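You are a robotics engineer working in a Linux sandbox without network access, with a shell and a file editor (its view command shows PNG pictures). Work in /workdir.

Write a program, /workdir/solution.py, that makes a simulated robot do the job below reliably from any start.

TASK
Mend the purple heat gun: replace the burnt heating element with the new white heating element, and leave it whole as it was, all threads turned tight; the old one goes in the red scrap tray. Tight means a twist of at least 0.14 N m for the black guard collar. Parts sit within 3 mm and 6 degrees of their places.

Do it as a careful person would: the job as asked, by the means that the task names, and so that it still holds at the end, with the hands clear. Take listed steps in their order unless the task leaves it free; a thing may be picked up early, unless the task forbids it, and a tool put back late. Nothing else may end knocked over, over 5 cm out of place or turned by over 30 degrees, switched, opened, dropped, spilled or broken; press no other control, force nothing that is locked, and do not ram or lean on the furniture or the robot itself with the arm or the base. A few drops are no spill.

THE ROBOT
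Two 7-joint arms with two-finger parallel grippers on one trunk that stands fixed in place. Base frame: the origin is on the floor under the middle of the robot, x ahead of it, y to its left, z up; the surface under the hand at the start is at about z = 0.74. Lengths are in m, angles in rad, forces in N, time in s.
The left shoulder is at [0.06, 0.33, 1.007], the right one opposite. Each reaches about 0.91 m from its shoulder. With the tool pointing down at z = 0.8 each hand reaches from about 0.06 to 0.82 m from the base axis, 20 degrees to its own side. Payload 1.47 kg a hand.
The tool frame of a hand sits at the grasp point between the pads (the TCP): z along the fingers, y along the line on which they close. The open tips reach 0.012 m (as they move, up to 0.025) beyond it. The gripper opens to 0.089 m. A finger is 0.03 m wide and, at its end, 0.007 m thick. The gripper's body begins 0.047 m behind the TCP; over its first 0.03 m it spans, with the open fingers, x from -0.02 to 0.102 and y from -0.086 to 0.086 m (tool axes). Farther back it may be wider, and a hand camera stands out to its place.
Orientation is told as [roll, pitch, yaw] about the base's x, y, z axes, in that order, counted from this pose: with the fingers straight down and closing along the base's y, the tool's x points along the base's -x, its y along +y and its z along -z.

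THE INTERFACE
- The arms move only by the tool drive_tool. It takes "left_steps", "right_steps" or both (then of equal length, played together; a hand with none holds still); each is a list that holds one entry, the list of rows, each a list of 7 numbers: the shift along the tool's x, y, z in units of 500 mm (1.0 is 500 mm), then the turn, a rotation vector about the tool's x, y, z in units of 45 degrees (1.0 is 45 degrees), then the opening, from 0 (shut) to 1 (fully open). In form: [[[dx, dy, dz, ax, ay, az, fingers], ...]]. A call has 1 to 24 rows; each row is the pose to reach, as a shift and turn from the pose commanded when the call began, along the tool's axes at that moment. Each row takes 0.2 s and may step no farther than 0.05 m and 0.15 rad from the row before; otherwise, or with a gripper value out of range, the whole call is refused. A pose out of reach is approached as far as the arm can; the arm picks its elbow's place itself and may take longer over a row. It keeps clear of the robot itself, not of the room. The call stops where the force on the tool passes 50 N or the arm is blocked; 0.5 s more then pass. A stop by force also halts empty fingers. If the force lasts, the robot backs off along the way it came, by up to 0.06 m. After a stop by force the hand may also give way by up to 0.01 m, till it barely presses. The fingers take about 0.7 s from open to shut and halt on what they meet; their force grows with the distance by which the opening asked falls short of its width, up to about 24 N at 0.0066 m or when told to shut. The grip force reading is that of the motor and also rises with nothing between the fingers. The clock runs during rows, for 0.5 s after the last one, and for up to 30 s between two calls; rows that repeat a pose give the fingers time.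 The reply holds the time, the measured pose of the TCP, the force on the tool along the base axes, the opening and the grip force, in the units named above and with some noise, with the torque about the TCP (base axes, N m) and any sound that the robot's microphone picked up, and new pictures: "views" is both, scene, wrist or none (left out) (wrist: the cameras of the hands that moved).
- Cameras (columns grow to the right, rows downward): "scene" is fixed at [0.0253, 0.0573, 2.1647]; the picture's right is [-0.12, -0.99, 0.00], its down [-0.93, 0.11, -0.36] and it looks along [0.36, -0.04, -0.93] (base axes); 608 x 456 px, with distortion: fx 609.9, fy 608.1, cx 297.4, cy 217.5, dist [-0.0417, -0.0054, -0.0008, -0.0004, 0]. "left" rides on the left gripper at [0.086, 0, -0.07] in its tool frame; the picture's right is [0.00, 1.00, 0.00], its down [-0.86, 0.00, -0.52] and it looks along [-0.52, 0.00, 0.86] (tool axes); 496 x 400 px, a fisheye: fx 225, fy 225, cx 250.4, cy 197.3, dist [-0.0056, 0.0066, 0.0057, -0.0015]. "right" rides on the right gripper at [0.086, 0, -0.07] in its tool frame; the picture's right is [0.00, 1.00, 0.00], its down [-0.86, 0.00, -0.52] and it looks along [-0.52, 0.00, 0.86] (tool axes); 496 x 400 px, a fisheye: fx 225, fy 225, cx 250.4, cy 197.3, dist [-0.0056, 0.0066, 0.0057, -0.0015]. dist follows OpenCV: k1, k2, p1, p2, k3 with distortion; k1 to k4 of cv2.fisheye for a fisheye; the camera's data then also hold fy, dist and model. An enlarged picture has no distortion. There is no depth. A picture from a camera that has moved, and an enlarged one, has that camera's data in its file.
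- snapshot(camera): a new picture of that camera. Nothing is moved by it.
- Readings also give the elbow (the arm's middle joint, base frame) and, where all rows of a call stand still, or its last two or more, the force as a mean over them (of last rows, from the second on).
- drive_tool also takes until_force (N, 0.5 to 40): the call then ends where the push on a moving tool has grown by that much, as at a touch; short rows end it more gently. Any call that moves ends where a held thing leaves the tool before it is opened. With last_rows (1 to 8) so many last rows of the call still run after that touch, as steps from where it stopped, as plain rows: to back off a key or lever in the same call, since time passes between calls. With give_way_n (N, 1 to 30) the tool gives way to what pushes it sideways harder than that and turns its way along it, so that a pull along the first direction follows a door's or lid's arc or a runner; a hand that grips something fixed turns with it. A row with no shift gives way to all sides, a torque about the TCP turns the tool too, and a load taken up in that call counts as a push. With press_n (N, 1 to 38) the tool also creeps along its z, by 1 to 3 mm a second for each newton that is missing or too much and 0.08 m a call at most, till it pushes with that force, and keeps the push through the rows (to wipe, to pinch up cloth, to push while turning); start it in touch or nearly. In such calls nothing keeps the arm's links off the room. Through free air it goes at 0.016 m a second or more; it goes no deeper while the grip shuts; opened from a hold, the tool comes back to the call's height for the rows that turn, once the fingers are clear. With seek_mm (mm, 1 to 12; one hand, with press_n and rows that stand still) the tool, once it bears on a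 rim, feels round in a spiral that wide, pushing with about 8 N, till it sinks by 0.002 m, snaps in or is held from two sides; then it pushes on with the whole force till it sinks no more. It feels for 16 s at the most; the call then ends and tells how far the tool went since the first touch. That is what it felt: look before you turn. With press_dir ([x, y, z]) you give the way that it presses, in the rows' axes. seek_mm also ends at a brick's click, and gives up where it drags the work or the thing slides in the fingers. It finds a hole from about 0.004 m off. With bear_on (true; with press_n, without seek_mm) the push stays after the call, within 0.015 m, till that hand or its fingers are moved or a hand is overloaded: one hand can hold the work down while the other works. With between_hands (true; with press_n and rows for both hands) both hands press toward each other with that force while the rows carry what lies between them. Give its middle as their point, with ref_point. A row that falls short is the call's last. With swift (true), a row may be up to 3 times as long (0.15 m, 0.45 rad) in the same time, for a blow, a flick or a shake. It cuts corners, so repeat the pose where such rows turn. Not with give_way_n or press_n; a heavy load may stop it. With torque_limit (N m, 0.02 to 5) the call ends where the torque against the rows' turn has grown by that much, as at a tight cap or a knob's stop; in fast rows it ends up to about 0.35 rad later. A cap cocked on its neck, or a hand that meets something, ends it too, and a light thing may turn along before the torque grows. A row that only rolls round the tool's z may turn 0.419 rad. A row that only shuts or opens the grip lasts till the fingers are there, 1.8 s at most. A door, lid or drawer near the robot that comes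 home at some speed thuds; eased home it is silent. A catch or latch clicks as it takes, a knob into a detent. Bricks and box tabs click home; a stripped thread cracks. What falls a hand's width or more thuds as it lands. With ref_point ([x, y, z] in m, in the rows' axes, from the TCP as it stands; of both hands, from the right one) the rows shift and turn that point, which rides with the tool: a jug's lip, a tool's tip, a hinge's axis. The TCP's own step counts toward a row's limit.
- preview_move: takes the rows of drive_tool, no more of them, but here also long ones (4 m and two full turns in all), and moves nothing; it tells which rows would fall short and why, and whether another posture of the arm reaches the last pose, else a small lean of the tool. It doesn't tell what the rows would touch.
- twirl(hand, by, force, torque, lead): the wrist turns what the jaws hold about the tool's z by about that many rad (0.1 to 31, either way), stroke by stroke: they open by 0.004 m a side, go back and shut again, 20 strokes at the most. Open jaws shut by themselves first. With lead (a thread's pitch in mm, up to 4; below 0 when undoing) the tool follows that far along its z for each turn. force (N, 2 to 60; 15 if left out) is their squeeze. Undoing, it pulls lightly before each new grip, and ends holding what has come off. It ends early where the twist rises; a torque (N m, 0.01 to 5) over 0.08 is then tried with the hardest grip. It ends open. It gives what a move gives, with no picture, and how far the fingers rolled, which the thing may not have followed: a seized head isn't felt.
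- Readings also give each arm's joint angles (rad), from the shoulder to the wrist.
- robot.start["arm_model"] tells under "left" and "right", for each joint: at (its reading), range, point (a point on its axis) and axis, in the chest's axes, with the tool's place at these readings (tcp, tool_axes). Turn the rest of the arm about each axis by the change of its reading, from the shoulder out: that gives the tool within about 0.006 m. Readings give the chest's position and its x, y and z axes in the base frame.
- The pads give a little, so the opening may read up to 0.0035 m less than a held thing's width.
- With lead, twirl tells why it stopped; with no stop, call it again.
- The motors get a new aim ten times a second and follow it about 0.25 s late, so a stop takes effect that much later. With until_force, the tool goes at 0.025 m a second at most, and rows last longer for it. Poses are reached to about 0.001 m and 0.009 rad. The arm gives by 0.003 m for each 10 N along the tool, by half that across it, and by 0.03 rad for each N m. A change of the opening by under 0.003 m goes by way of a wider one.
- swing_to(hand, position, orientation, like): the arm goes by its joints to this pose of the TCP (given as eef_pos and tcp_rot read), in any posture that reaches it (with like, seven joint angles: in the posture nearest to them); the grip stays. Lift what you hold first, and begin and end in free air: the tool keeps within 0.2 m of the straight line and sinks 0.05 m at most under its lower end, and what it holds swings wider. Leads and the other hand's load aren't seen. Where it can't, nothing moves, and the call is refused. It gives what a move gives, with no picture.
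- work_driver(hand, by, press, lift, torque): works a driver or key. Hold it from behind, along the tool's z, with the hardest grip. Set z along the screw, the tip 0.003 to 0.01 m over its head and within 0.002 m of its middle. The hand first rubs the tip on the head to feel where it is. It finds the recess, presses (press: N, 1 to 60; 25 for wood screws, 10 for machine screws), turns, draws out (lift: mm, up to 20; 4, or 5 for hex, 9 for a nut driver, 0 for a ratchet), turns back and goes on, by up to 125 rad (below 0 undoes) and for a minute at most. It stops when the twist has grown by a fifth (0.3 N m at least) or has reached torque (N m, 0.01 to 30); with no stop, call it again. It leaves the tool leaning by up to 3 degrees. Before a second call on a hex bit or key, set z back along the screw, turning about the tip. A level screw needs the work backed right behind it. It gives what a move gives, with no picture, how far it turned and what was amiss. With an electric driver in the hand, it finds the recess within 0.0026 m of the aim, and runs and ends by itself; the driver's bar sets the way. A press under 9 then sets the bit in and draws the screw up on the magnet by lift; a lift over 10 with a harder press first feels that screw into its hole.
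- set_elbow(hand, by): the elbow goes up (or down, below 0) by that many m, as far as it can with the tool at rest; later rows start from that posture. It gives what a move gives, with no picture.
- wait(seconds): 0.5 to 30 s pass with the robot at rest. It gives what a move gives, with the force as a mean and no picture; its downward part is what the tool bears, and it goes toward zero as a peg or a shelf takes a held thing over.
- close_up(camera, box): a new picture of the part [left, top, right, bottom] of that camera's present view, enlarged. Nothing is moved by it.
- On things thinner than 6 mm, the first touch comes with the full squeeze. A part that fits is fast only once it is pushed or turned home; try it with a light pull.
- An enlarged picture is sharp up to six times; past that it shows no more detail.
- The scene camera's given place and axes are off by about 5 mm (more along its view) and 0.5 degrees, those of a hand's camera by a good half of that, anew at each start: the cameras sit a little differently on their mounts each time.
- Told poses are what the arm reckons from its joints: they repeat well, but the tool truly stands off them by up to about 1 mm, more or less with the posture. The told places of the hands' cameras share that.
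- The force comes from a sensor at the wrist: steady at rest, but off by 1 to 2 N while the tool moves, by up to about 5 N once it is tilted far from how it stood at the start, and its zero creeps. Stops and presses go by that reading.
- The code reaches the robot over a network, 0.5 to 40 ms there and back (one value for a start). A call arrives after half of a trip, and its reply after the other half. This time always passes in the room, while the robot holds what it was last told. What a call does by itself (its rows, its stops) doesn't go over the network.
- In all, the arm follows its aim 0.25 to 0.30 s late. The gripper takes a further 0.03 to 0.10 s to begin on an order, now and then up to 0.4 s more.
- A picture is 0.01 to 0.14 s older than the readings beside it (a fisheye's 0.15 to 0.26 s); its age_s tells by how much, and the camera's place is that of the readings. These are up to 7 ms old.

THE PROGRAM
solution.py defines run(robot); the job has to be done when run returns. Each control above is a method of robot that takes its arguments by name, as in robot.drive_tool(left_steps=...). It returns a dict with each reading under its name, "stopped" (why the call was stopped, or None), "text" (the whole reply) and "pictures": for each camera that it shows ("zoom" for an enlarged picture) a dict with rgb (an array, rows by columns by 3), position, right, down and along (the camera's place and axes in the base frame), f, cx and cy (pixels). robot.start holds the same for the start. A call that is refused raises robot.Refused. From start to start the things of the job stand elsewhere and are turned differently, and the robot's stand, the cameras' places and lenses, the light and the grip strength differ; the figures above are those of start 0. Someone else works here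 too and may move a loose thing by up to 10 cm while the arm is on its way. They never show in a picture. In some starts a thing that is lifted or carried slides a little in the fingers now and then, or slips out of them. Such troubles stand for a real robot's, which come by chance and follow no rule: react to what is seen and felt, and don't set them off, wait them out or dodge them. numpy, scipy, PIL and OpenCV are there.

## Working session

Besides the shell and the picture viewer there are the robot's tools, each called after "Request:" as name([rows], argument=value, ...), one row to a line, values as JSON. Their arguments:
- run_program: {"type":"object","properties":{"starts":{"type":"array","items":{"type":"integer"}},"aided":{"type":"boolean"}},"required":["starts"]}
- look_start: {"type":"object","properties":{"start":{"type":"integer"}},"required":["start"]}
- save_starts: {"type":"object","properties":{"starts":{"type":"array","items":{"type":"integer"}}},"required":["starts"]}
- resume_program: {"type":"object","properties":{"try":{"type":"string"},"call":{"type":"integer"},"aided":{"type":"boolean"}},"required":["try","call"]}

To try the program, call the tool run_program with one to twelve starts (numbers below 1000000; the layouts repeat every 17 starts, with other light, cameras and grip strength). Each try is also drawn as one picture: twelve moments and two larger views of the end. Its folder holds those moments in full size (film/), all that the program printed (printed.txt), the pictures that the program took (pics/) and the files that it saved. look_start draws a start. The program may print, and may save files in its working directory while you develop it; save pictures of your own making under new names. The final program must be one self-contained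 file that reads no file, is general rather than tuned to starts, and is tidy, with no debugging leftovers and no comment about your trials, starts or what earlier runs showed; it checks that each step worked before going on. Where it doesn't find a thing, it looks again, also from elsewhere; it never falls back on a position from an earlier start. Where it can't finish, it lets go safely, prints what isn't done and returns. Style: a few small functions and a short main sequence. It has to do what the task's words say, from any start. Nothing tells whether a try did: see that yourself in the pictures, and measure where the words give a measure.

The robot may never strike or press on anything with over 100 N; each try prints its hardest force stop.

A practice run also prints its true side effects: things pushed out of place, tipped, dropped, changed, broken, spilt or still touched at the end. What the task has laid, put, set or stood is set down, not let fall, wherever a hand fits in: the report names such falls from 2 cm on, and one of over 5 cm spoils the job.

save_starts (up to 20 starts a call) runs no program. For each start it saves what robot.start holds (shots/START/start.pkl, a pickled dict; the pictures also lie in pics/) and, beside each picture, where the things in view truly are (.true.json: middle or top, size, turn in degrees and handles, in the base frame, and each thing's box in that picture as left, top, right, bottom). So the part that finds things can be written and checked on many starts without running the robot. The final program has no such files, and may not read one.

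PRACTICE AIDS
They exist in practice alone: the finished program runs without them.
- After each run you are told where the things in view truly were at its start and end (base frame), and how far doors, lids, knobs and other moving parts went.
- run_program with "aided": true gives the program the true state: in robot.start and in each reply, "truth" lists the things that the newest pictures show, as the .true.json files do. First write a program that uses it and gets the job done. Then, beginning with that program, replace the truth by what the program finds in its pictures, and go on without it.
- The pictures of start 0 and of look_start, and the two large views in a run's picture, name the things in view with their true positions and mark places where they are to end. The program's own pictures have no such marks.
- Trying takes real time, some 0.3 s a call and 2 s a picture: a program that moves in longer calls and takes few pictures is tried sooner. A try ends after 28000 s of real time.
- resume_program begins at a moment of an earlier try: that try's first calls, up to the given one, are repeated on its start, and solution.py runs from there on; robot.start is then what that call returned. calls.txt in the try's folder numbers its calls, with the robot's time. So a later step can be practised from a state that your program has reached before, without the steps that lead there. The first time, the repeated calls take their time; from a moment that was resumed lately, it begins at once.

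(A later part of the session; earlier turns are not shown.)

```bash
cd /workdir; sed -n 400,780p dev/main.py
```

```text
            count = int(max(np.linalg.norm(shift) / step, np.linalg.norm(turn) / 0.12)) + 1
            shares = np.minimum(1, np.arange(1, count + rest + 1) / count)[:24]
            poses = [(self.pos + share * shift, self.angles + share * turn) for share in shares]
            if self.drive(poses, **options):
                return True
            if count + rest <= 24:
                break
        short = np.linalg.norm(pos - self.pos) > 0.006 or abs(angles - self.angles).max() > 0.06
        if short and rest:
            raise Trouble(f'the {self.side} hand does not reach {pos.round(3)}')
        return False

    def row(self, pos, angles):
        shift = (pos - self.pos) @ self.frame @ TOOL_AXES
        turn = Rotation.from_matrix(self.frame.T @ frame_of(angles)).as_rotvec() @ TOOL_AXES
        return [*map(float, shift / 0.5), *map(float, turn / (np.pi / 4)),
                float(min(1, self.grip / FULL_OPENING))]

    def settle(self, pos, angles):
        for _ in range(3):
            self.go(pos, angles, step=0.015)
            if apart(pos, self.pos) < 0.0004:
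                break

    def touch(self, depth, force=2.5):
        """Sinks slowly, and returns whether it met something."""
        return self.go(self.pos - depth * UP, step=0.002, rest=0, until_force=force)

    def lower(self, pos, angles=None):
        """Comes down gently through what should be free air."""
        if self.go(pos, angles, step=0.01, until_force=7):
            raise Trouble(f'something is in the way of the {self.side} hand')

    def rise(self):
        if self.pos[2] < CLEAR - 0.005:
            self.go(at_height(self.pos, min(CLEAR, self.pos[2] + 0.03)), step=0.006, rest=0)
            self.go(self.drawn_in(self.pos, REACH, CLEAR), rest=0,
                    step=0.012 if self.pos[2] > SOCKET_TOP else 0.03)

    def swing(self, pos, yaw):
        """Swings by the joints to high over a point, which also sets the elbow straight. Where
        the arm finds no way for that, it goes there in a straight line."""
        self.go(self.drawn_in(self.pos, 0.45, HIGH), step=0.045, rest=0)
        ahead, pos = self.yaw_at(pos, 0), self.drawn_in(pos, 0.45, HIGH)
        like = np.array([-self.sign * ahead, 0, 0, 1.7, 0, 1.5,
                         wrap(self.sign * (yaw - ahead) - np.pi, -0.35)])
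        try:
            self.note(self.robot.swing_to(hand=self.side, position=pos.tolist(),
                                          orientation=[0, 0, float(wrap(yaw))], like=like.tolist()))
        except self.robot.Refused:
            self.go(pos, [0, 0, yaw], step=0.04, rest=0)

    def travel(self, pos, angles):
        """Goes up, across and down to a pose."""
        if apart(pos, self.pos) > 0.01 or not alike(angles, self.angles, 0.2):
            self.rise()
            turn = abs(self.unwound(angles[2], pos) - self.angles[2])
            if turn > 1.8 or abs(self.joints[2]) > 0.7 or apart(pos, self.pos) > 0.46:
                self.swing(pos, angles[2])
            self.go(self.drawn_in(pos, REACH, max(CLEAR, pos[2])), angles, step=0.04)
        if np.linalg.norm(pos - self.pos) > 0.003:
            self.lower(pos, angles)

    def home(self):
        spot = np.array([0.32, 0.42 * self.sign, HIGH])
        if np.linalg.norm(self.pos - spot) > 0.02:
            self.rise()
            self.swing(spot, self.yaw_at(spot))

    def fingers(self, opening):
        self.grip = opening
        self.go()

    def take_up(self, part):
        """Counts a part as held, if the fingers are as wide as it is."""
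        if abs(self.opening - part.width) > 0.004:
            raise lose(part, 'is not between the fingers')
        self.part, self.grip = part, 0
        self.hold = Pose((part.pose.centre - self.pos) @ self.frame, self.frame.T @ part.pose.frame)

    def grasp(self, part, pos):
        part.lost, self.spins = True, []
        self.lower(pos)
        self.fingers(0)
        self.take_up(part)
        part.lost = False

    def draw_off(self, load):
        """Lifts the held part off the gun, and checks by the load that it has come free."""
        part, pos = self.part, self.pos
        self.go(pos + 0.016 * UP, step=0.004, rest=2)
        if self.load > load + 3:
            self.go(pos, step=0.003)
            self.release(0.018)
            raise Trouble(f'the {part.name} sticks in the gun')

    def release(self, gap):
        part, self.part = self.part, None
        self.fingers(part.width + gap)

    def twirl(self, **how):
        stopped = self.note(self.robot.twirl(hand=self.side, **how))
        self.grip = self.opening
        return stopped

    def corrected(self, picture):
        """The picture, with the camera's place put right."""
        shift, turn = self.camera_error.reshape(2, 3) @ self.frame.T
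        axes = [picture[key] for key in ('right', 'down', 'along')]
        return dict(picture, position=picture['position'] + shift,
                    axes=Rotation.from_rotvec(turn).apply(axes))

    def snapshot(self):
        return self.corrected(self.robot.snapshot(camera=self.side)['pictures'][self.side])

    def close_up(self, point, radius):
        point = (point - self.pos) @ self.frame
        half = max(42, self.mount['f'] * radius / np.linalg.norm(point - self.mount['position']))
        size = np.array(self.mount['rgb'].shape[1::-1])
        half = min(half, size.min() / 2)
        middle = np.clip(project(self.mount, point), half, size - half)
        box = [int(edge) for edge in (*(middle - half), *(middle + half))]
        return self.corrected(self.robot.close_up(camera=self.side, box=box)['pictures']['zoom'])

    def see(self, part, *guesses, table_colour=None, **options):
        """Looks for a part about guesses (pose and span), and returns whether it is there.
        A held part's spin is taken to be as before where its pins don't tell it."""
        pose, span = guesses[0]
        self.picture = picture = self.close_up(pose.centre, 0.038 + np.median(span[:3]) / 1000)
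        if table_colour is not None:
            picture = masked(picture, part, table_colour)
        held, fits = part is self.part, best_fits(picture, part, guesses, **options)
        score, (centre, frame) = max(fits, key=lambda found: found[0] + 0.12 * (
            held and np.linalg.norm(found[1].centre - part.pose.centre) < 0.004))
        if score < part.least * (0.9 if held else 1):
            return False
        if 'mask' in picture and not is_plausible(picture, part, centre, frame, table_colour):
            return False
        eye = picture['position'] - centre
        hidden = eye @ frame[:, 2] > 0.45 * np.linalg.norm(eye)
        if part.pose and (hidden and part.pinned or held and not span[5]):
            frame = with_axis(part.pose.frame, frame[:, 2])
        part.pose, part.lost = Pose(centre, frame), False
        return True

    def measure_hold(self):
        """Looks how far the part has slid and swung in the fingers, and tells if it shows."""
        part = self.part
        sunk = Pose(part.pose.centre - 0.014 * UP, with_axis(self.frame, part.pose.frame[:, 2]))
        seen = (self.see(part, (sunk, [32, 3, 28, 3, 60, 0]), (part.pose, [4, 4, 4, 4, 4, 0]),
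                         mesh=3.5, starts=8)
                and self.see(part, (part.pose, [4, 4, 6, 6, 6, 35 * part.pinned]), starts=4))
        if seen:
            self.take_up(part)
            self.steady_spin()
        return seen

    def steady_spin(self):
        """A part can't spin in the fingers, so the median of all looks at its spin is taken."""
        self.spins.append(slope(*self.hold.frame[1, :2]))
        error = np.median(wrap(2 * (self.spins[-1] - np.array(self.spins)))) / 2
        self.hold = Pose(self.hold.centre, self.hold.frame @ frame_of([0, 0, -error]))

    def pose_for(self, goal):
        """The hand's position and angles that bring the held part to a pose."""
        frame = goal.frame @ self.hold.frame.T
        return goal.centre - frame @ self.hold.centre, Rotation.from_matrix(frame).as_euler('xyz')

    def resting_pose(self, point):
        """The hand's position and angles that put the held part on a point: a tube or collar
        upright if it can be, else lying with its lower end to the left and any pins level."""
        _, pins, axis = self.hold.frame.T
        lean = np.arctan2(axis[0], axis[2])
        pitch = min(1.1, wrap(np.pi - 2 * lean, 2.0) / 2)
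        if -0.9 < lean < 0.75 and not self.part.pinned:
            angles = [0, -lean, 0.2 * self.sign]
        elif pitch < 0.3:
            angles = [-rolled(self.part, pins), pitch, -np.pi / 2 * np.sign(axis[0])]
        else:
            angles = [0, pitch, np.pi / 2 * self.sign]
        frame = frame_of(angles)
        centre = self.part.resting(point, frame @ self.hold.frame).centre
        return centre - frame @ self.hold.centre, angles

    def set_down(self, point, by_eye=True):
        """Puts the held part down on a point by touch, and lets go without rolling it."""
        part = self.part
        self.travel(*self.resting_pose(point + 0.065 * UP))
        seen = by_eye and self.measure_hold()
        pos, angles = self.resting_pose(point)
        if seen:
            move = self.lower if alike(angles, self.angles, 0.8) else self.travel
            move(pos + 0.02 * UP, angles)
        if not self.touch(self.pos[2] - TABLE) or seen and self.pos[2] > pos[2] + 0.01:
            raise Trouble(f'the {part.name} finds no level ground')
        lying = not stance(part.pose.frame)
        self.release(0.0035 if lying else 0.018)
        self.go(rest=4 * lying)
        self.go(self.pos + 0.016 * UP, step=0.003, rest=0)
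        self.go(self.pos + 0.04 * UP)
        part.lost = not seen

    def rub(self):
        """Rubs the held part round a small spiral under a light push, and tells if it sank."""
        start, angles = self.pos, self.angles
        spiral = [start + 0.001 * s * heading(14 * s) for s in np.sqrt(np.arange(1, 25) / 24)]
        for points in np.split(np.array(spiral), 4):
            self.drive([(at_height(point, self.pos[2]), angles) for point in points],
                       press_n=3, press_dir=(-UP @ self.frame @ TOOL_AXES).tolist())
            if self.pos[2] < start[2] - 0.0015:
                return True
        return False

    def sink(self, z):
        """Feels its way down to a height, and returns whether it got there."""
        slack = 0.006 if self.part.pinned else 0.002
        for _ in range(4):
            self.touch(self.pos[2] - z + 0.004, 3.5)
            if self.pos[2] < z + slack or self.part.pinned and self.latched():
                return True
            if not self.rub():
                break
        return False

    def insert(self, goal, entry):
        """Lowers the held part by its entry depth to its seat. Where it stays on an edge, it is
        lifted and tried a little aside."""
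        aims = [0.0005 * np.sqrt(k) * heading(2.4 * k) for k in range(22)]
        for count in (8, 22):
            if not self.measure_hold():
                break
            pos, angles = self.pose_for(goal)
            z = pos[2] + entry + 0.003
            for aim in aims[:count]:
                self.settle(at_height(pos + aim, z), angles)
                if self.sink(pos[2]):
                    return
                z = self.pos[2] + 0.003
                self.go(at_height(self.pos, z), rest=0)
            self.go(at_height(self.pos, pos[2] + entry + 0.012), step=0.01)
        raise Trouble(f'the {self.part.name} does not go in')


def rolled(part, pins):
    """How far the fingers roll with an element's pins, which is not at all if those lie level."""
    tilt = slope(pins[2], pins[1])
    return 0.28 * np.sign(tilt) * (part.pinned and abs(tilt) > 0.35)


def lose(part, why):
    """Marks a part as to be looked for, and returns the trouble to raise."""
    part.lost = True
    return Trouble(f'the {part.name} {why}')


# ---------------------------------------------------------------- the bench

class Bench:
    """The two hands and the things on the table: finding, taking and parking them."""

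    def __init__(self, robot):
        sounds = []
        self.left, self.right = Hand(robot, 'left', sounds), Hand(robot, 'right', sounds)
        self.hands = self.left, self.right
        element = dict(edges=ELEMENT_EDGES, width=0.026, length=0.061, seat=SOCKET_TOP + 0.0195,
                       hold=0.012, pinned=True, least=0.62)
        self.parts = self.collar, self.tube, self.old, self.new = (
            Part('collar', COLLAR_EDGES, 0.051, 0.030, SOCKET_TOP, hold=0.003, least=0.66,
                 blur=0.35, shades=(0, 0.5)),
            Part('tube', TUBE_EDGES, 0.0325, 0.066, SOCKET_TOP + 0.029, least=1.0, cover=0.63),
            Part('burnt element', shades=(0, 0.5), **element),
            Part('white element', shades=(0.42, 9), **element))
        self.socket = Part('socket', SOCKET_EDGES, 0.029, 0.003, SOCKET_TOP)
        self.gun = self.handle = self.tray = None
        self.fitter = None          # the hand that works over the gun
        self.clutter = []           # low things round the part that was found last
        self.blocked = []           # spots where a part could not be put down
        self.failed = []            # grips that did not work

    def use(self, hand):
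        """Sends the other hand out of the way."""
        (self.left if hand is self.right else self.right).home()
        return hand

    def nearest(self, point):
        return min(self.hands, key=lambda hand: apart(point, hand.shoulder))

    def seated(self, part, above=0.0):
        return Pose(at_height(self.gun, part.seat + above), UPRIGHT)

    def on_gun(self, part):
        return apart(part.pose.centre, self.gun) < 0.03 and part.pose.centre[2] > SOCKET_TOP - 0.01

    def others(self, part):
        return [other.pose.centre for other in self.parts if other is not part and other.pose]

    def along_gun(self):
        return [self.gun + along * self.handle for along in np.arange(0, 0.13, 0.02)]

    def find_colour(self, name, coloured, z):
        for lookout in (None, (0.36, 0.15), (0.45, 0.35), (0.3, 0.3)):
            for hand in self.hands if lookout else ():
                spot = np.array([lookout[0], lookout[1] * hand.sign, HIGH])
                hand.travel(spot, [0, 0, 0.3 * hand.sign])
            area, middle = max((patch(hand.snapshot(), coloured, z) for hand in self.hands),
                               key=lambda found: found[0])
            if area > 0.003:
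                return middle
        raise Trouble(f'the {name} is not to be seen')

    def find_nozzle(self):
        self.gun = body = self.find_colour('heat gun', is_purple, TABLE + 0.07)
        hand = self.use(self.nearest(body))
        for shift in ((-0.09, 0.03), (-0.05, -0.06), (-0.15, 0.1)):
            spot = hand.drawn_in(body + [*shift, 0], 0.56, HIGH)
            hand.travel(spot, [0, 0, hand.yaw_at(spot, 0.4)])
            wide = self.seated(self.tube), [110, 110, 9, 0, 0, 0]
            if hand.see(self.tube, wide, mesh=4, starts=6):
                self.gun = self.tube.pose.centre
                self.handle = heading(bearing(body - self.gun))
                self.fitter = self.nearest(self.gun)
                return
        raise Trouble('the nozzle is not to be seen')

    def calibrate(self, hand):
        """The nozzle stands still: how it seems to move from view to view is the camera's error."""
        rim = at_height(self.gun, self.tube.seat + 0.033)
        views = [(rim + 0.045 * UP, [0, 0, yaw])
                 for yaw in hand.yaw_at(rim, np.array([3.8, 2.2, 0.6]))
                 if apart(rim, hand.shoulder) < REACH]
        views += [(rim + 0.02 * heading(yaw) + 0.085 * UP, [0, UNDER, yaw])
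                  for yaw in hand.yaw_at(rim, np.array([0.3, 0.8, 1.3]))]
        hand.camera_error = np.zeros(6)
        self.use(hand).travel(*views[0])
        terms = [np.diag([0, 0, 0.8] + [0.13] * 3 + [0.08] * 3)]
        values = [terms[0][:, 2] * rim[2]]
        for view in views:
            hand.go(*view, rest=2)
            if hand.see(self.tube, (self.seated(self.tube), [20, 20, 15, 0, 0, 0])):
                seen = self.tube.pose.centre + 0.033 * UP
                ray = seen - hand.pos - hand.frame @ hand.mount['position']
                terms.append(np.hstack([UPRIGHT, -hand.frame, np.cross(UPRIGHT, ray) @ hand.frame]))
                values.append(seen)
        if len(values) < 4:
            raise Trouble('the nozzle does not show from close by')
        solved = np.linalg.lstsq(np.vstack(terms), np.concatenate(values), rcond=None)[0]
        self.gun, hand.camera_error = solved[:3], solved[3:]

    def over_gun(self, z=CLEAR):
        hand = self.use(self.fitter)
        hand.travel(at_height(self.gun, z), [0, 0, hand.yaw_at(self.gun)])
        return hand

    def sight(self, part):
        """Checks from above that a part is seated on the gun, and takes the gun's place from it."""
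        hand = self.over_gun(CLEAR - 0.035)
        seen = hand.see(part, (self.seated(part), [8, 8, 0 if part.pinned else 8, 0, 0, 0]))
        if not seen or abs(part.pose.centre[2] - part.seat) > 0.0025:
            raise lose(part, 'is not in its seat')
        self.gun = part.pose.centre
        return hand

    def fell_back(self, part):
        """Looks whether a part that got lost high up has come to rest on the gun."""
        if part.pose.centre[2] < SOCKET_TOP - 0.01 or part.pinned and self.on_gun(self.tube):
            return False
        hand = self.over_gun()
        if part.pinned:
            return (not hand.see(self.socket, (self.seated(self.socket), [6, 6, 3, 0, 0, 20]))
                    and hand.see(part, (self.seated(part), [8, 8, 0, 0, 0, 0])))
        colour = background(hand.close_up(at_height(self.gun, TABLE), 0.155))
        return hand.see(part, (self.seated(part, 0.032), [12, 12, 34, 10, 10, 0]),
                        table_colour=colour, mesh=4, starts=6)

    def search(self, part):
        """Looks for a lost part, beginning where it was last."""
        part.lost = True
        if part.pose and self.fell_back(part):
            return
        last = part.pose.centre if part.pose else self.gun + [-0.12, 0.1, 0]
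        tiles = [np.array([self.gun[0] + x, y, 0]) for x in (-0.16, 0.06)
```

```bash
cd /workdir; sed -n 780,1130p dev/main.py; cat dev/debug.py; cat dev/mk.sh dev/res.sh
```

```text
        tiles = [np.array([self.gun[0] + x, y, 0]) for x in (-0.16, 0.06)
                 for y in (-0.36, -0.12, 0.12, 0.36)]
        tiles.sort(key=lambda tile: apart(tile, last) + 0.2 * (tile[1] * last[1] < 0))
        for turned in (0.6, 2.6):
            for tile in [last] + tiles:
                hand = self.use(self.nearest(tile))
                spot = hand.drawn_in(tile, 0.61, CLEAR + 0.013)
                hand.travel(spot, [0, 0, hand.yaw_at(spot, turned)])
                if self.spy(hand, part, tile):
                    return
        raise Trouble(f'the {part.name} is not to be seen')

    def spy(self, hand, part, tile):
        """Picks the likeliest places from a wide picture, and looks closely at each."""
        ways = (0, -1) if part.pinned else (1, 0, -1)
        picture = hand.close_up(at_height(tile, TABLE), 0.155)
        colour = background(picture)
        guesses = [part.on_table(tile, 135, way) for way in ways]
        picture, tried = masked(picture, part, colour), []
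        for score, pose in best_fits(picture, part, guesses, mesh=5, starts=8):
            taken = tried + self.others(part) + self.along_gun()
            fresh = all(apart(pose.centre, spot) > 0.028 for spot in taken)
            if score > 0.27 and fresh and len(tried) < 3:
                tried.append(pose.centre)
                guesses = [part.on_table(pose.centre, 25, way) for way in ways]
                if hand.see(part, *guesses, table_colour=colour, starts=6):
                    self.clutter = low_things(hand.picture, colour)
                    return True
        return False

    def confirm(self, hand, part):
        """Takes a close look at a part, and returns whether it is still where it was."""
        if self.on_gun(part):
            return hand.see(part, (part.pose, [6, 6, 8, 6, 6, 0]))
        guess = part.on_table(part.pose.centre, 16, stance(part.pose.frame))
        return hand.see(part, guess, starts=8)

    def user(self, part):
        return self.right if part.pinned else self.fitter

    def loose(self):
        return [part for part in self.parts if part.pose and not self.on_gun(part)]

    def room(self, part, pos, angles):
        """How far the fingers, opened round a part, and the hand keep off all else."""
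        posts = [(*self.gun[:2], 0.035, self.tube.seat + 0.035),
                 (*self.tray[:2], 0.07, TABLE + 0.035)]
        posts += [(*point[:2], 0.035, SOCKET_TOP) for point in self.along_gun()]
        posts += [(*other.pose.centre[:2], 0.03, 2 * other.pose.centre[2] - TABLE)
                  for other in self.loose() if other is not part]
        return min(0.02, clearance(pos, angles, 1.4 * part.width, posts + self.clutter))

    def ways_to_take(self, part):
        """Hands, their angles and the places along a part to take it at, the handiest first.
        A part that lies ready before the gun is taken so that it can be stood up."""
        centre, (_, pins, axis), way = part.pose.centre, part.pose.frame.T, stance(part.pose.frame)
        hand = self.user(part)
        if apart(centre, hand.shoulder) > 0.62 and not self.on_gun(part):
            hand = self.nearest(centre)
        if way < 0 or way and part.pinned:
            return [(hand, [0, UNDER, yaw], way * part.hold)
                    for yaw in (0, -0.6, 0.6, 1.2 * hand.sign)]
        if way:
            return [(hand, [0, 0, yaw], part.hold)
                    for yaw in hand.yaw_at(centre, np.arange(0.6, 3.1, 0.6))]
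        yaw = bearing(axis)
        roll = rolled(part, pins @ frame_of([0, 0, yaw]))
        ways = [(hand, angles, hold) for angles in ([roll, 0, yaw], [-roll, 0, yaw + np.pi])
                for hold in np.linspace(part.hold, -0.008, 4)]
        if (axis[1] < -0.92 and not roll and centre[0] < self.gun[0] - 0.08 and centre[1] > -0.2
                and apart(centre, self.right.shoulder) < 0.62):
            ways.insert(0, (self.right, [0, OVER, yaw], part.hold))
        return ways

    def best_grip(self, part):
        """The grip with the most room that has not failed yet."""
        grips = []
        for rank, (hand, angles, hold) in enumerate(self.ways_to_take(part)):
            pos = part.pose.centre + hold * part.pose.frame[:, 2] + 0.017 * frame_of(angles)[:, 2]
            pos[2] = max(pos[2], TABLE + 0.028 + 0.013 * abs(angles[0]))
            merit = 0 if self.on_gun(part) else self.room(part, pos, angles)
            if angles[1] == OVER:
                merit += 0.03 if merit > 0.006 else -0.03
            merit += 0.003 * (apart(pos, hand.pos) < 0.03 and alike(angles, hand.angles, 0.3))
            merit -= 0.06 * sum(apart(pos, grip.pos) < 0.005 and alike(angles, grip.angles, 0.3)
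                                for grip in self.failed)
            grips.append(Grip(merit - 0.0003 * rank, hand, pos, angles))
        return max(grips, key=lambda grip: grip.merit)

    def close_in(self, part):
        """Looks at a part from just above, grips it if it still lies so, and tells if it did."""
        _, hand, pos, angles = self.best_grip(part)
        hand.fingers(1.4 * part.width)
        hand.travel(pos + 0.05 * UP, angles)
        part.lost = not self.confirm(hand, part)
        grip = self.best_grip(part)
        if part.lost or grip.hand is not hand or not alike(grip.angles, angles, 0.7):
            return False
        hand.settle(grip.pos + 0.04 * UP, grip.angles)
        load = hand.load
        self.failed.append(grip)
        hand.grasp(part, grip.pos)
        self.failed.pop()
        if self.on_gun(part):
            hand.draw_off(load)
        return True

    def pick(self, part):
        """Takes a part from wherever it has got to, and returns the hand that holds it."""
        if part is self.collar and self.on_gun(part) and part.pose.centre[2] < part.seat + 0.01:
            return self.unscrew()
        for _ in range(5):
            hand = self.use(self.best_grip(part).hand)
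            with self.gun_held() if part.pinned and self.on_gun(part) else nullcontext():
                taken = self.close_in(part)
            if taken:
                return self.use(hand)
            if part.lost:
                self.search(part)
        raise Trouble(f'the {part.name} does not stay put')

    @contextmanager
    def gun_held(self):
        """The left hand holds the gun down by its barrel, as the socket's catch could lift it."""
        hand, angles = self.use(self.left), [0, -0.9, -np.pi / 2]
        back = frame_of(angles)[:, 2]
        pos = at_height(self.gun, TABLE + 0.08) + 0.017 * back
        hand.fingers(FULL_OPENING)
        hand.travel(pos + 0.06 * back, angles)
        try:
            hand.lower(pos, angles)
            hand.fingers(0)
            if abs(hand.opening - BARREL) > 0.008:
                raise Trouble('the gun is not between the fingers')
            yield
        finally:
            hand.fingers(FULL_OPENING)
            hand.go(pos + 0.16 * back, step=0.015)

    def onto_collar(self, hand, z):
        """Sets the open fingers round the collar, square to the thread."""
        hand.fingers(self.collar.width + 0.018)
        angles = [0, 0, hand.yaw_at(self.gun)]
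        hand.settle(at_height(self.gun, min(hand.pos[2], SOCKET_TOP + 0.09)), angles)
        hand.lower(at_height(self.gun, z + 0.0205), angles)

    def unscrew(self):
        hand, collar = self.sight(self.tube), self.collar
        self.onto_collar(hand, collar.pose.centre[2])
        if 'come off' not in hand.twirl(by=-20, force=24, torque=1.0, lead=-3):
            raise lose(collar, 'does not come off')
        collar.pose = Pose(hand.pos - 0.021 * UP, hand.frame)
        hand.take_up(collar)
        return hand

    def put_aside(self, hand):
        """Puts the held part down before the gun, where it and the others are best taken again."""
        part = hand.part

        def merit(spot):
            pos, angles = hand.resting_pose(spot)
            part.pose = part.resting(spot, frame_of(angles) @ hand.hold.frame)
            crowd = min(0.11, *(apart(spot, other) for other in self.others(part) + self.blocked))
            far = apart(spot, hand.shoulder) > 0.65 or apart(spot, self.user(part).shoulder) > 0.61
            liked = 0.2 if stance(part.pose.frame) else -0.09
            return (sum(self.best_grip(other).merit for other in self.loose()) + crowd - far
                    + 2 * self.room(part, pos, angles) - 0.01 * abs(spot[1] - liked))

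        spot = max((np.array([self.gun[0] - 0.17, y, TABLE]) for y in np.arange(-0.27, 0.31, 0.03)),
                   key=merit)
        self.blocked.append(spot)
        hand.set_down(spot, by_eye=len(self.blocked) < 3)
        self.blocked.clear()

    def fetch(self, part):
        """Gets a part into the hand that is to use it, the right way round."""
        for _ in range(8):
            hand = self.pick(part)
            upness = hand.hold.frame[2, 2]
            usable = part is self.old or (0.3 < upness < 0.94 if part.pinned else upness > 0.94)
            if hand is self.user(part) and usable:
                return hand
            self.put_aside(hand)
        raise Trouble(f'the {part.name} does not come to lie handy')

    def look_for_tray(self, hand, angles):
        for _ in range(3):
            before = self.tray
            beside = before + 0.17 * frame_of(angles)[:, 2] - [0.14, 0, 0]
            hand.travel(at_height(beside, CLEAR), angles)
            self.tray = self.find_colour('tray', is_red, TABLE + 0.02)
            if apart(before, self.tray) < 0.025:
                return

    def free_hands(self):
        """Puts down what is still held, and lifts both hands clear."""
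        for hand in self.hands:
            if hand.part:
                self.put_aside(hand)
            elif hand.pos[2] < CLEAR - 0.005:
                hand.fingers(max(hand.opening + 0.008, 0.04))
            hand.rise()

    def recover(self):
        self.free_hands()
        for part in self.parts:
            if part.lost:
                self.search(part)


# ---------------------------------------------------------------- the steps

def survey(bench):
    bench.tray = bench.find_colour('tray', is_red, TABLE + 0.02)
    bench.find_nozzle()
    for hand in sorted(bench.hands, key=lambda hand: hand is bench.fitter):
        bench.calibrate(hand)
    for part in (bench.collar, bench.tube, bench.old):
        part.pose = bench.seated(part)


def lay_out(bench, part):
    if part.pose is None:
        bench.search(part)
    if bench.best_grip(part).angles[1] != OVER:
        bench.put_aside(bench.pick(part))


def take_off(bench, part):
    if bench.on_gun(part):
        bench.put_aside(bench.pick(part))


def scrap(bench, part):
    hand = bench.fetch(part)
    angles = hand.resting_pose(bench.tray)[1]
    bench.look_for_tray(hand, angles)
    hand.set_down(at_height(bench.tray, TABLE + 0.004))
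    seen = bench.confirm(hand, part)
    bench.look_for_tray(hand, angles)
    if not seen or apart(part.pose.centre, bench.tray) > 0.04:
        raise lose(part, 'is not in the tray')


def plug_in(bench, part):
    hand, socket = bench.fetch(part), bench.socket
    hand.go(hand.pos + 0.03 * UP, step=0.006)
    hand.measure_hold()
    pins = frame_of([0, UNDER, 0]) @ hand.hold.frame[:, 1]
    yaw = slope(pins[0], pins[1])
    hand.travel(at_height(bench.gun + 0.015 * heading(yaw), SOCKET_TOP + 0.1), [0, UNDER, yaw])
    if not hand.see(socket, (bench.seated(socket), [8, 8, 3, 0, 0, 35])):
        raise Trouble('the socket does not show')
    way_round = np.sign(socket.pose.frame[:, 1] @ part.pose.frame[:, 1])
    goal = Pose(socket.pose.centre + (part.seat - socket.seat) * UP,
                socket.pose.frame * [way_round, way_round, 1])
    hand.measure_hold()
    hand.lower(hand.pose_for(goal)[0] + 0.03 * UP)
    hand.insert(goal, 0.011)
    hand.touch(0.01, 10)
    if hand.latched():
        hand.release(0.02)
        hand.go(hand.pos + 0.05 * hand.frame[:, 2], step=0.015, rest=0)
    if not hand.latched():
        raise Trouble(f'the {part.name} has not snapped home')


def put_on(bench, part, onto, above=0.0):
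    """Fetches the tube or the collar and lowers it over what is seated on the gun."""
    if not bench.on_gun(part):
        bench.sight(onto)
    hand = bench.fetch(part)
    bench.over_gun()
    hand.insert(Pose(bench.seated(part, above).centre, with_axis(part.pose.frame, UP)), 0.06)
    hand.release(0.018)
    return hand


def refit_tube(bench):
    if not bench.fitter.latched():
        take_off(bench, bench.tube)
        plug_in(bench, bench.new)
    put_on(bench, bench.tube, bench.new)
    if not bench.sight(bench.tube).latched():
        raise Trouble('the element has come loose')


def refit_collar(bench):
    collar = bench.collar
    if not bench.fitter.latched():
        take_off(bench, collar)
        refit_tube(bench)
    hand = put_on(bench, collar, bench.tube, THREAD)
    bench.onto_collar(hand, collar.seat + THREAD)
    before = hand.pos[2]
    stopped = hand.twirl(by=20, force=20, torque=0.3, lead=3)
    gap = THREAD - (before - hand.pos[2])
    hand.fingers(collar.width + 0.02)
    if bench.sight(bench.tube).see(collar, (bench.seated(collar), [1, 1, 9, 0, 0, 0])):
        gap = collar.pose.centre[2] - collar.seat
    if 'twist' not in stopped or gap > 0.003:
        raise lose(collar, 'is not screwed home')
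    if not hand.latched():
        raise Trouble('the element has come loose')


def attempt(errors, *actions):
    """Tries some actions in turn until they all work, and returns whether they did."""
    for _ in range(6):
        try:
            for action in actions:
                action()
            return True
        except errors as trouble:
            print('Trouble:', trouble)
    return False


def plan(bench):
    return [
        ('find the heat gun and the tray', lambda: survey(bench)),
        ('lay out the white element', lambda: lay_out(bench, bench.new)),
        ('unscrew the collar', lambda: take_off(bench, bench.collar)),
        ('take off the tube', lambda: take_off(bench, bench.tube)),
        ('put the burnt element in the tray', lambda: scrap(bench, bench.old)),
        ('plug in the white element', lambda: plug_in(bench, bench.new)),
        ('put the tube back', lambda: refit_tube(bench)),
        ('screw the collar on tight', lambda: refit_collar(bench)),
    ]


def run(robot):
    bench, errors = Bench(robot), (Trouble, robot.Refused)
    steps = plan(bench)
    while steps and attempt(errors, bench.recover, steps[0][1]):
        steps.pop(0)
    if steps:
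        print('Not done:', '; '.join(name for name, _ in steps))
    attempt(errors, bench.free_hands, bench.left.home, bench.right.home)


# ======== debug
import pickle as _pk, time as _time, traceback as _tb, sys as _sys
import warnings; warnings.simplefilter('ignore')
np.set_printoptions(suppress=True, precision=3, linewidth=170)
_N=[0]; _LAST={}; _CALLS=[0]; _RESUME=None; _LOG=open('log.txt','w') if _sys.argv[0]!='-c' else None
def _log(*a): print(*a,file=_LOG,flush=True)
def print(*a,**k):
    import builtins
    if 'file' not in k and _LOG: builtins.print(*a,file=_LOG,flush=True)
    builtins.print(*a,**k)
_KEY={'collar':'black guard','tube':'steel','burnt element':'burnt','white element':'white'}
def _who():
    return '<'.join(f.name for f in _tb.extract_stack()[::-1][2:] if f.filename==__file__ and not f.name.startswith(('_','<')) and f.name not in ('run','go','note','attempt','see'))[:52]
_note=Hand.note
def _n(s,r):
    s.reply=r
    odd=[l.split('; the commanded')[0][:150] for l in r['text'].split('\n') if not l.startswith(('left_','right_','chest','time_s','right joints','left joints','taken')) and 'as much as was asked' not in l and 'pictures' not in l]
    if odd: _log('   >>',r['time_s'],s.side,odd,_who())
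    return _note(s,r)
Hand.note=_n
class _R:
    def __init__(s,r): s._r=r
    def __getattr__(s,k):
        a=getattr(s._r,k)
        if k in ('start','Refused'): return a
        def f(**kw):
            _CALLS[0]+=1
            if _CALLS[0]>620: print('CAP'); raise SystemExit
            r=a(**kw)
            if k in ('snapshot','close_up'): _LAST['truth']=r.get('truth'); _LAST['hand']=_LAST.get(kw['camera'])
            return r
        return f
_run=run
def run(robot): _run(_R(robot))
_plan=plan
def plan(b):
    steps=_plan(b); first=0; _LAST['bench']=b
    parts=[*b.parts,b.socket]
    if _RESUME:
        first,st=_pk.loads(bytes.fromhex(_RESUME)); _CALLS[0]+=st['calls']
        for k,v in st['bench'].items(): setattr(b,k,None if v is None else np.array(v))
        for p,v in zip(parts,st['poses']): p.pose=v and Pose(np.array(v[0]),np.array(v[1]))
        for h,v in zip(b.hands,st['cal']): h.camera_error=np.array(v)
        b.fitter=getattr(b,st['fitter'])
        if first>5: b.left.sounds.append('snap')
    def wrapped(i,name,f):
        def _g():
            if i not in _LAST and i:
                _LAST[i]=1
                st=dict(calls=_CALLS[0],fitter=b.fitter.side,bench={k:getattr(b,k).tolist() for k in ('gun','tray','handle')},poses=[p.pose and (p.pose[0].tolist(),p.pose[1].tolist()) for p in parts],cal=[h.camera_error.tolist() for h in b.hands])
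                _pk.dump(st,open('state%d.pk'%i,'wb'))
            _LAST['step']=i
            _log('== step',i,name,'call',_CALLS[0],'t',max(h.reply['time_s'] for h in b.hands)); return f()
        return _g
    return [(n,wrapped(i,n,f)) for i,(n,f) in enumerate(steps) if i>=first]
_hi=Hand.__init__
def _h(s,robot,side,snd): _LAST[side]=s; _hi(s,robot,side,snd)
Hand.__init__=_h
_best=best_fits
def best_fits(picture,part,guesses,**kw):
    t=_time.process_time(); out=_best(picture,part,guesses,**kw); h=_LAST['hand']; _N[0]+=1; score,pose=out[0]; guess=guesses[0][0]
    T=[x for x in _LAST.get('truth') or [] if x['name'].startswith(_KEY.get(part.name,'?')) and 'centre' in x]
    err='err %s tilt %s yaw %s'%(((pose.centre-T[0]['centre'])*1000).round(1),T[0]['tilt'],T[0]['yaw']) if T else ''
    d=Rotation.from_matrix(guess.frame.T@pose.frame).as_euler('XYZ',degrees=True).round(1)
    _log('%03d t%.0f %s %s %.2f %s d%s %s %s | %.0fs %s'%(_N[0],h.reply['time_s'],h.side[0],part.name[:6],score,pose.centre.round(4).tolist(),((pose.centre-guess.centre)*1000).round(1),d,err,_time.process_time()-t,_who()))
    _pk.dump(dict(picture,tag=part.name,side=h.side,pos=h.pos,truth=_LAST.get('truth') or [],guesses=[(tuple(g),s) for g,s in guesses],kw=kw,out=[(s,tuple(p)) for s,p in out],edges=part.edges,who=_who()),open('%03d_%s.pkl'%(_N[0],part.name.split()[0]),'wb'))
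    return out
_patch=patch
def patch(picture,coloured,z):
    a,m=_patch(picture,coloured,z); _log('   patch',coloured.__name__,round(a,4),m); return a,m
_touch=Hand.touch
def _t(s,depth,force=2.5):
    o=_touch(s,depth,force); _log('   touch',o,s.side[0],s.pos.round(4).tolist(),'open',s.opening,_who()); return o
Hand.touch=_t
_travel=Hand.travel
def _s(s,pos,angles):
    t=s.reply['time_s']; j=s.joints.copy()
    try: _travel(s,pos,angles)
    finally: _log('   travel',s.side[0],pos.round(3),np.round(angles,2),'%.0fs'%(s.reply['time_s']-t),s.joints.round(1),_who())
Hand.travel=_s
_pf=Hand.pose_for
def _p(s,goal):
    p,a=_pf(s,goal); _log('   aim',p.round(4).tolist(),a.round(3)); return p,a
Hand.pose_for=_p
_init=Trouble.__init__
def _i(s,*a): _init(s,*a); print('TROUBLE',a,_who(),'call',_CALLS[0])
Trouble.__init__=_i
_cal=Bench.calibrate
def _c(s,h): _cal(s,h); _log('   cal',h.side,s.gun.round(4),(h.camera_error[:3]*1000).round(1),np.degrees(h.camera_error[3:]).round(2))
Bench.calibrate=_c
_gr=Hand.grasp
def _g2(s,part,pos):
    try: _gr(s,part,pos)
    finally: _log('   grasp',s.side[0],part.name,pos.round(4).tolist(),s.angles.round(2),'open',s.opening,'load',s.load,'room %.4f'%_LAST['bench'].room(part,pos,s.angles),'clutter',len(_LAST['bench'].clutter))
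Hand.grasp=_g2
#!/bin/bash
cd /workdir; cat dev/main.py dev/debug.py $@ > solution.py; python -c "import solution"
#!/bin/bash
# res.sh RUN STEP [extra]
cd /workdir
python - <<P > /tmp/res.py
import pickle,sys
st=pickle.load(open('runs/$1/state$2.pk','rb')); print('_RESUME=%r'%pickle.dumps(($2,st),protocol=2).hex()); print('resume',"$1",'call',st['calls'],file=sys.stderr)
P
dev/mk.sh /tmp/res.py $3
```

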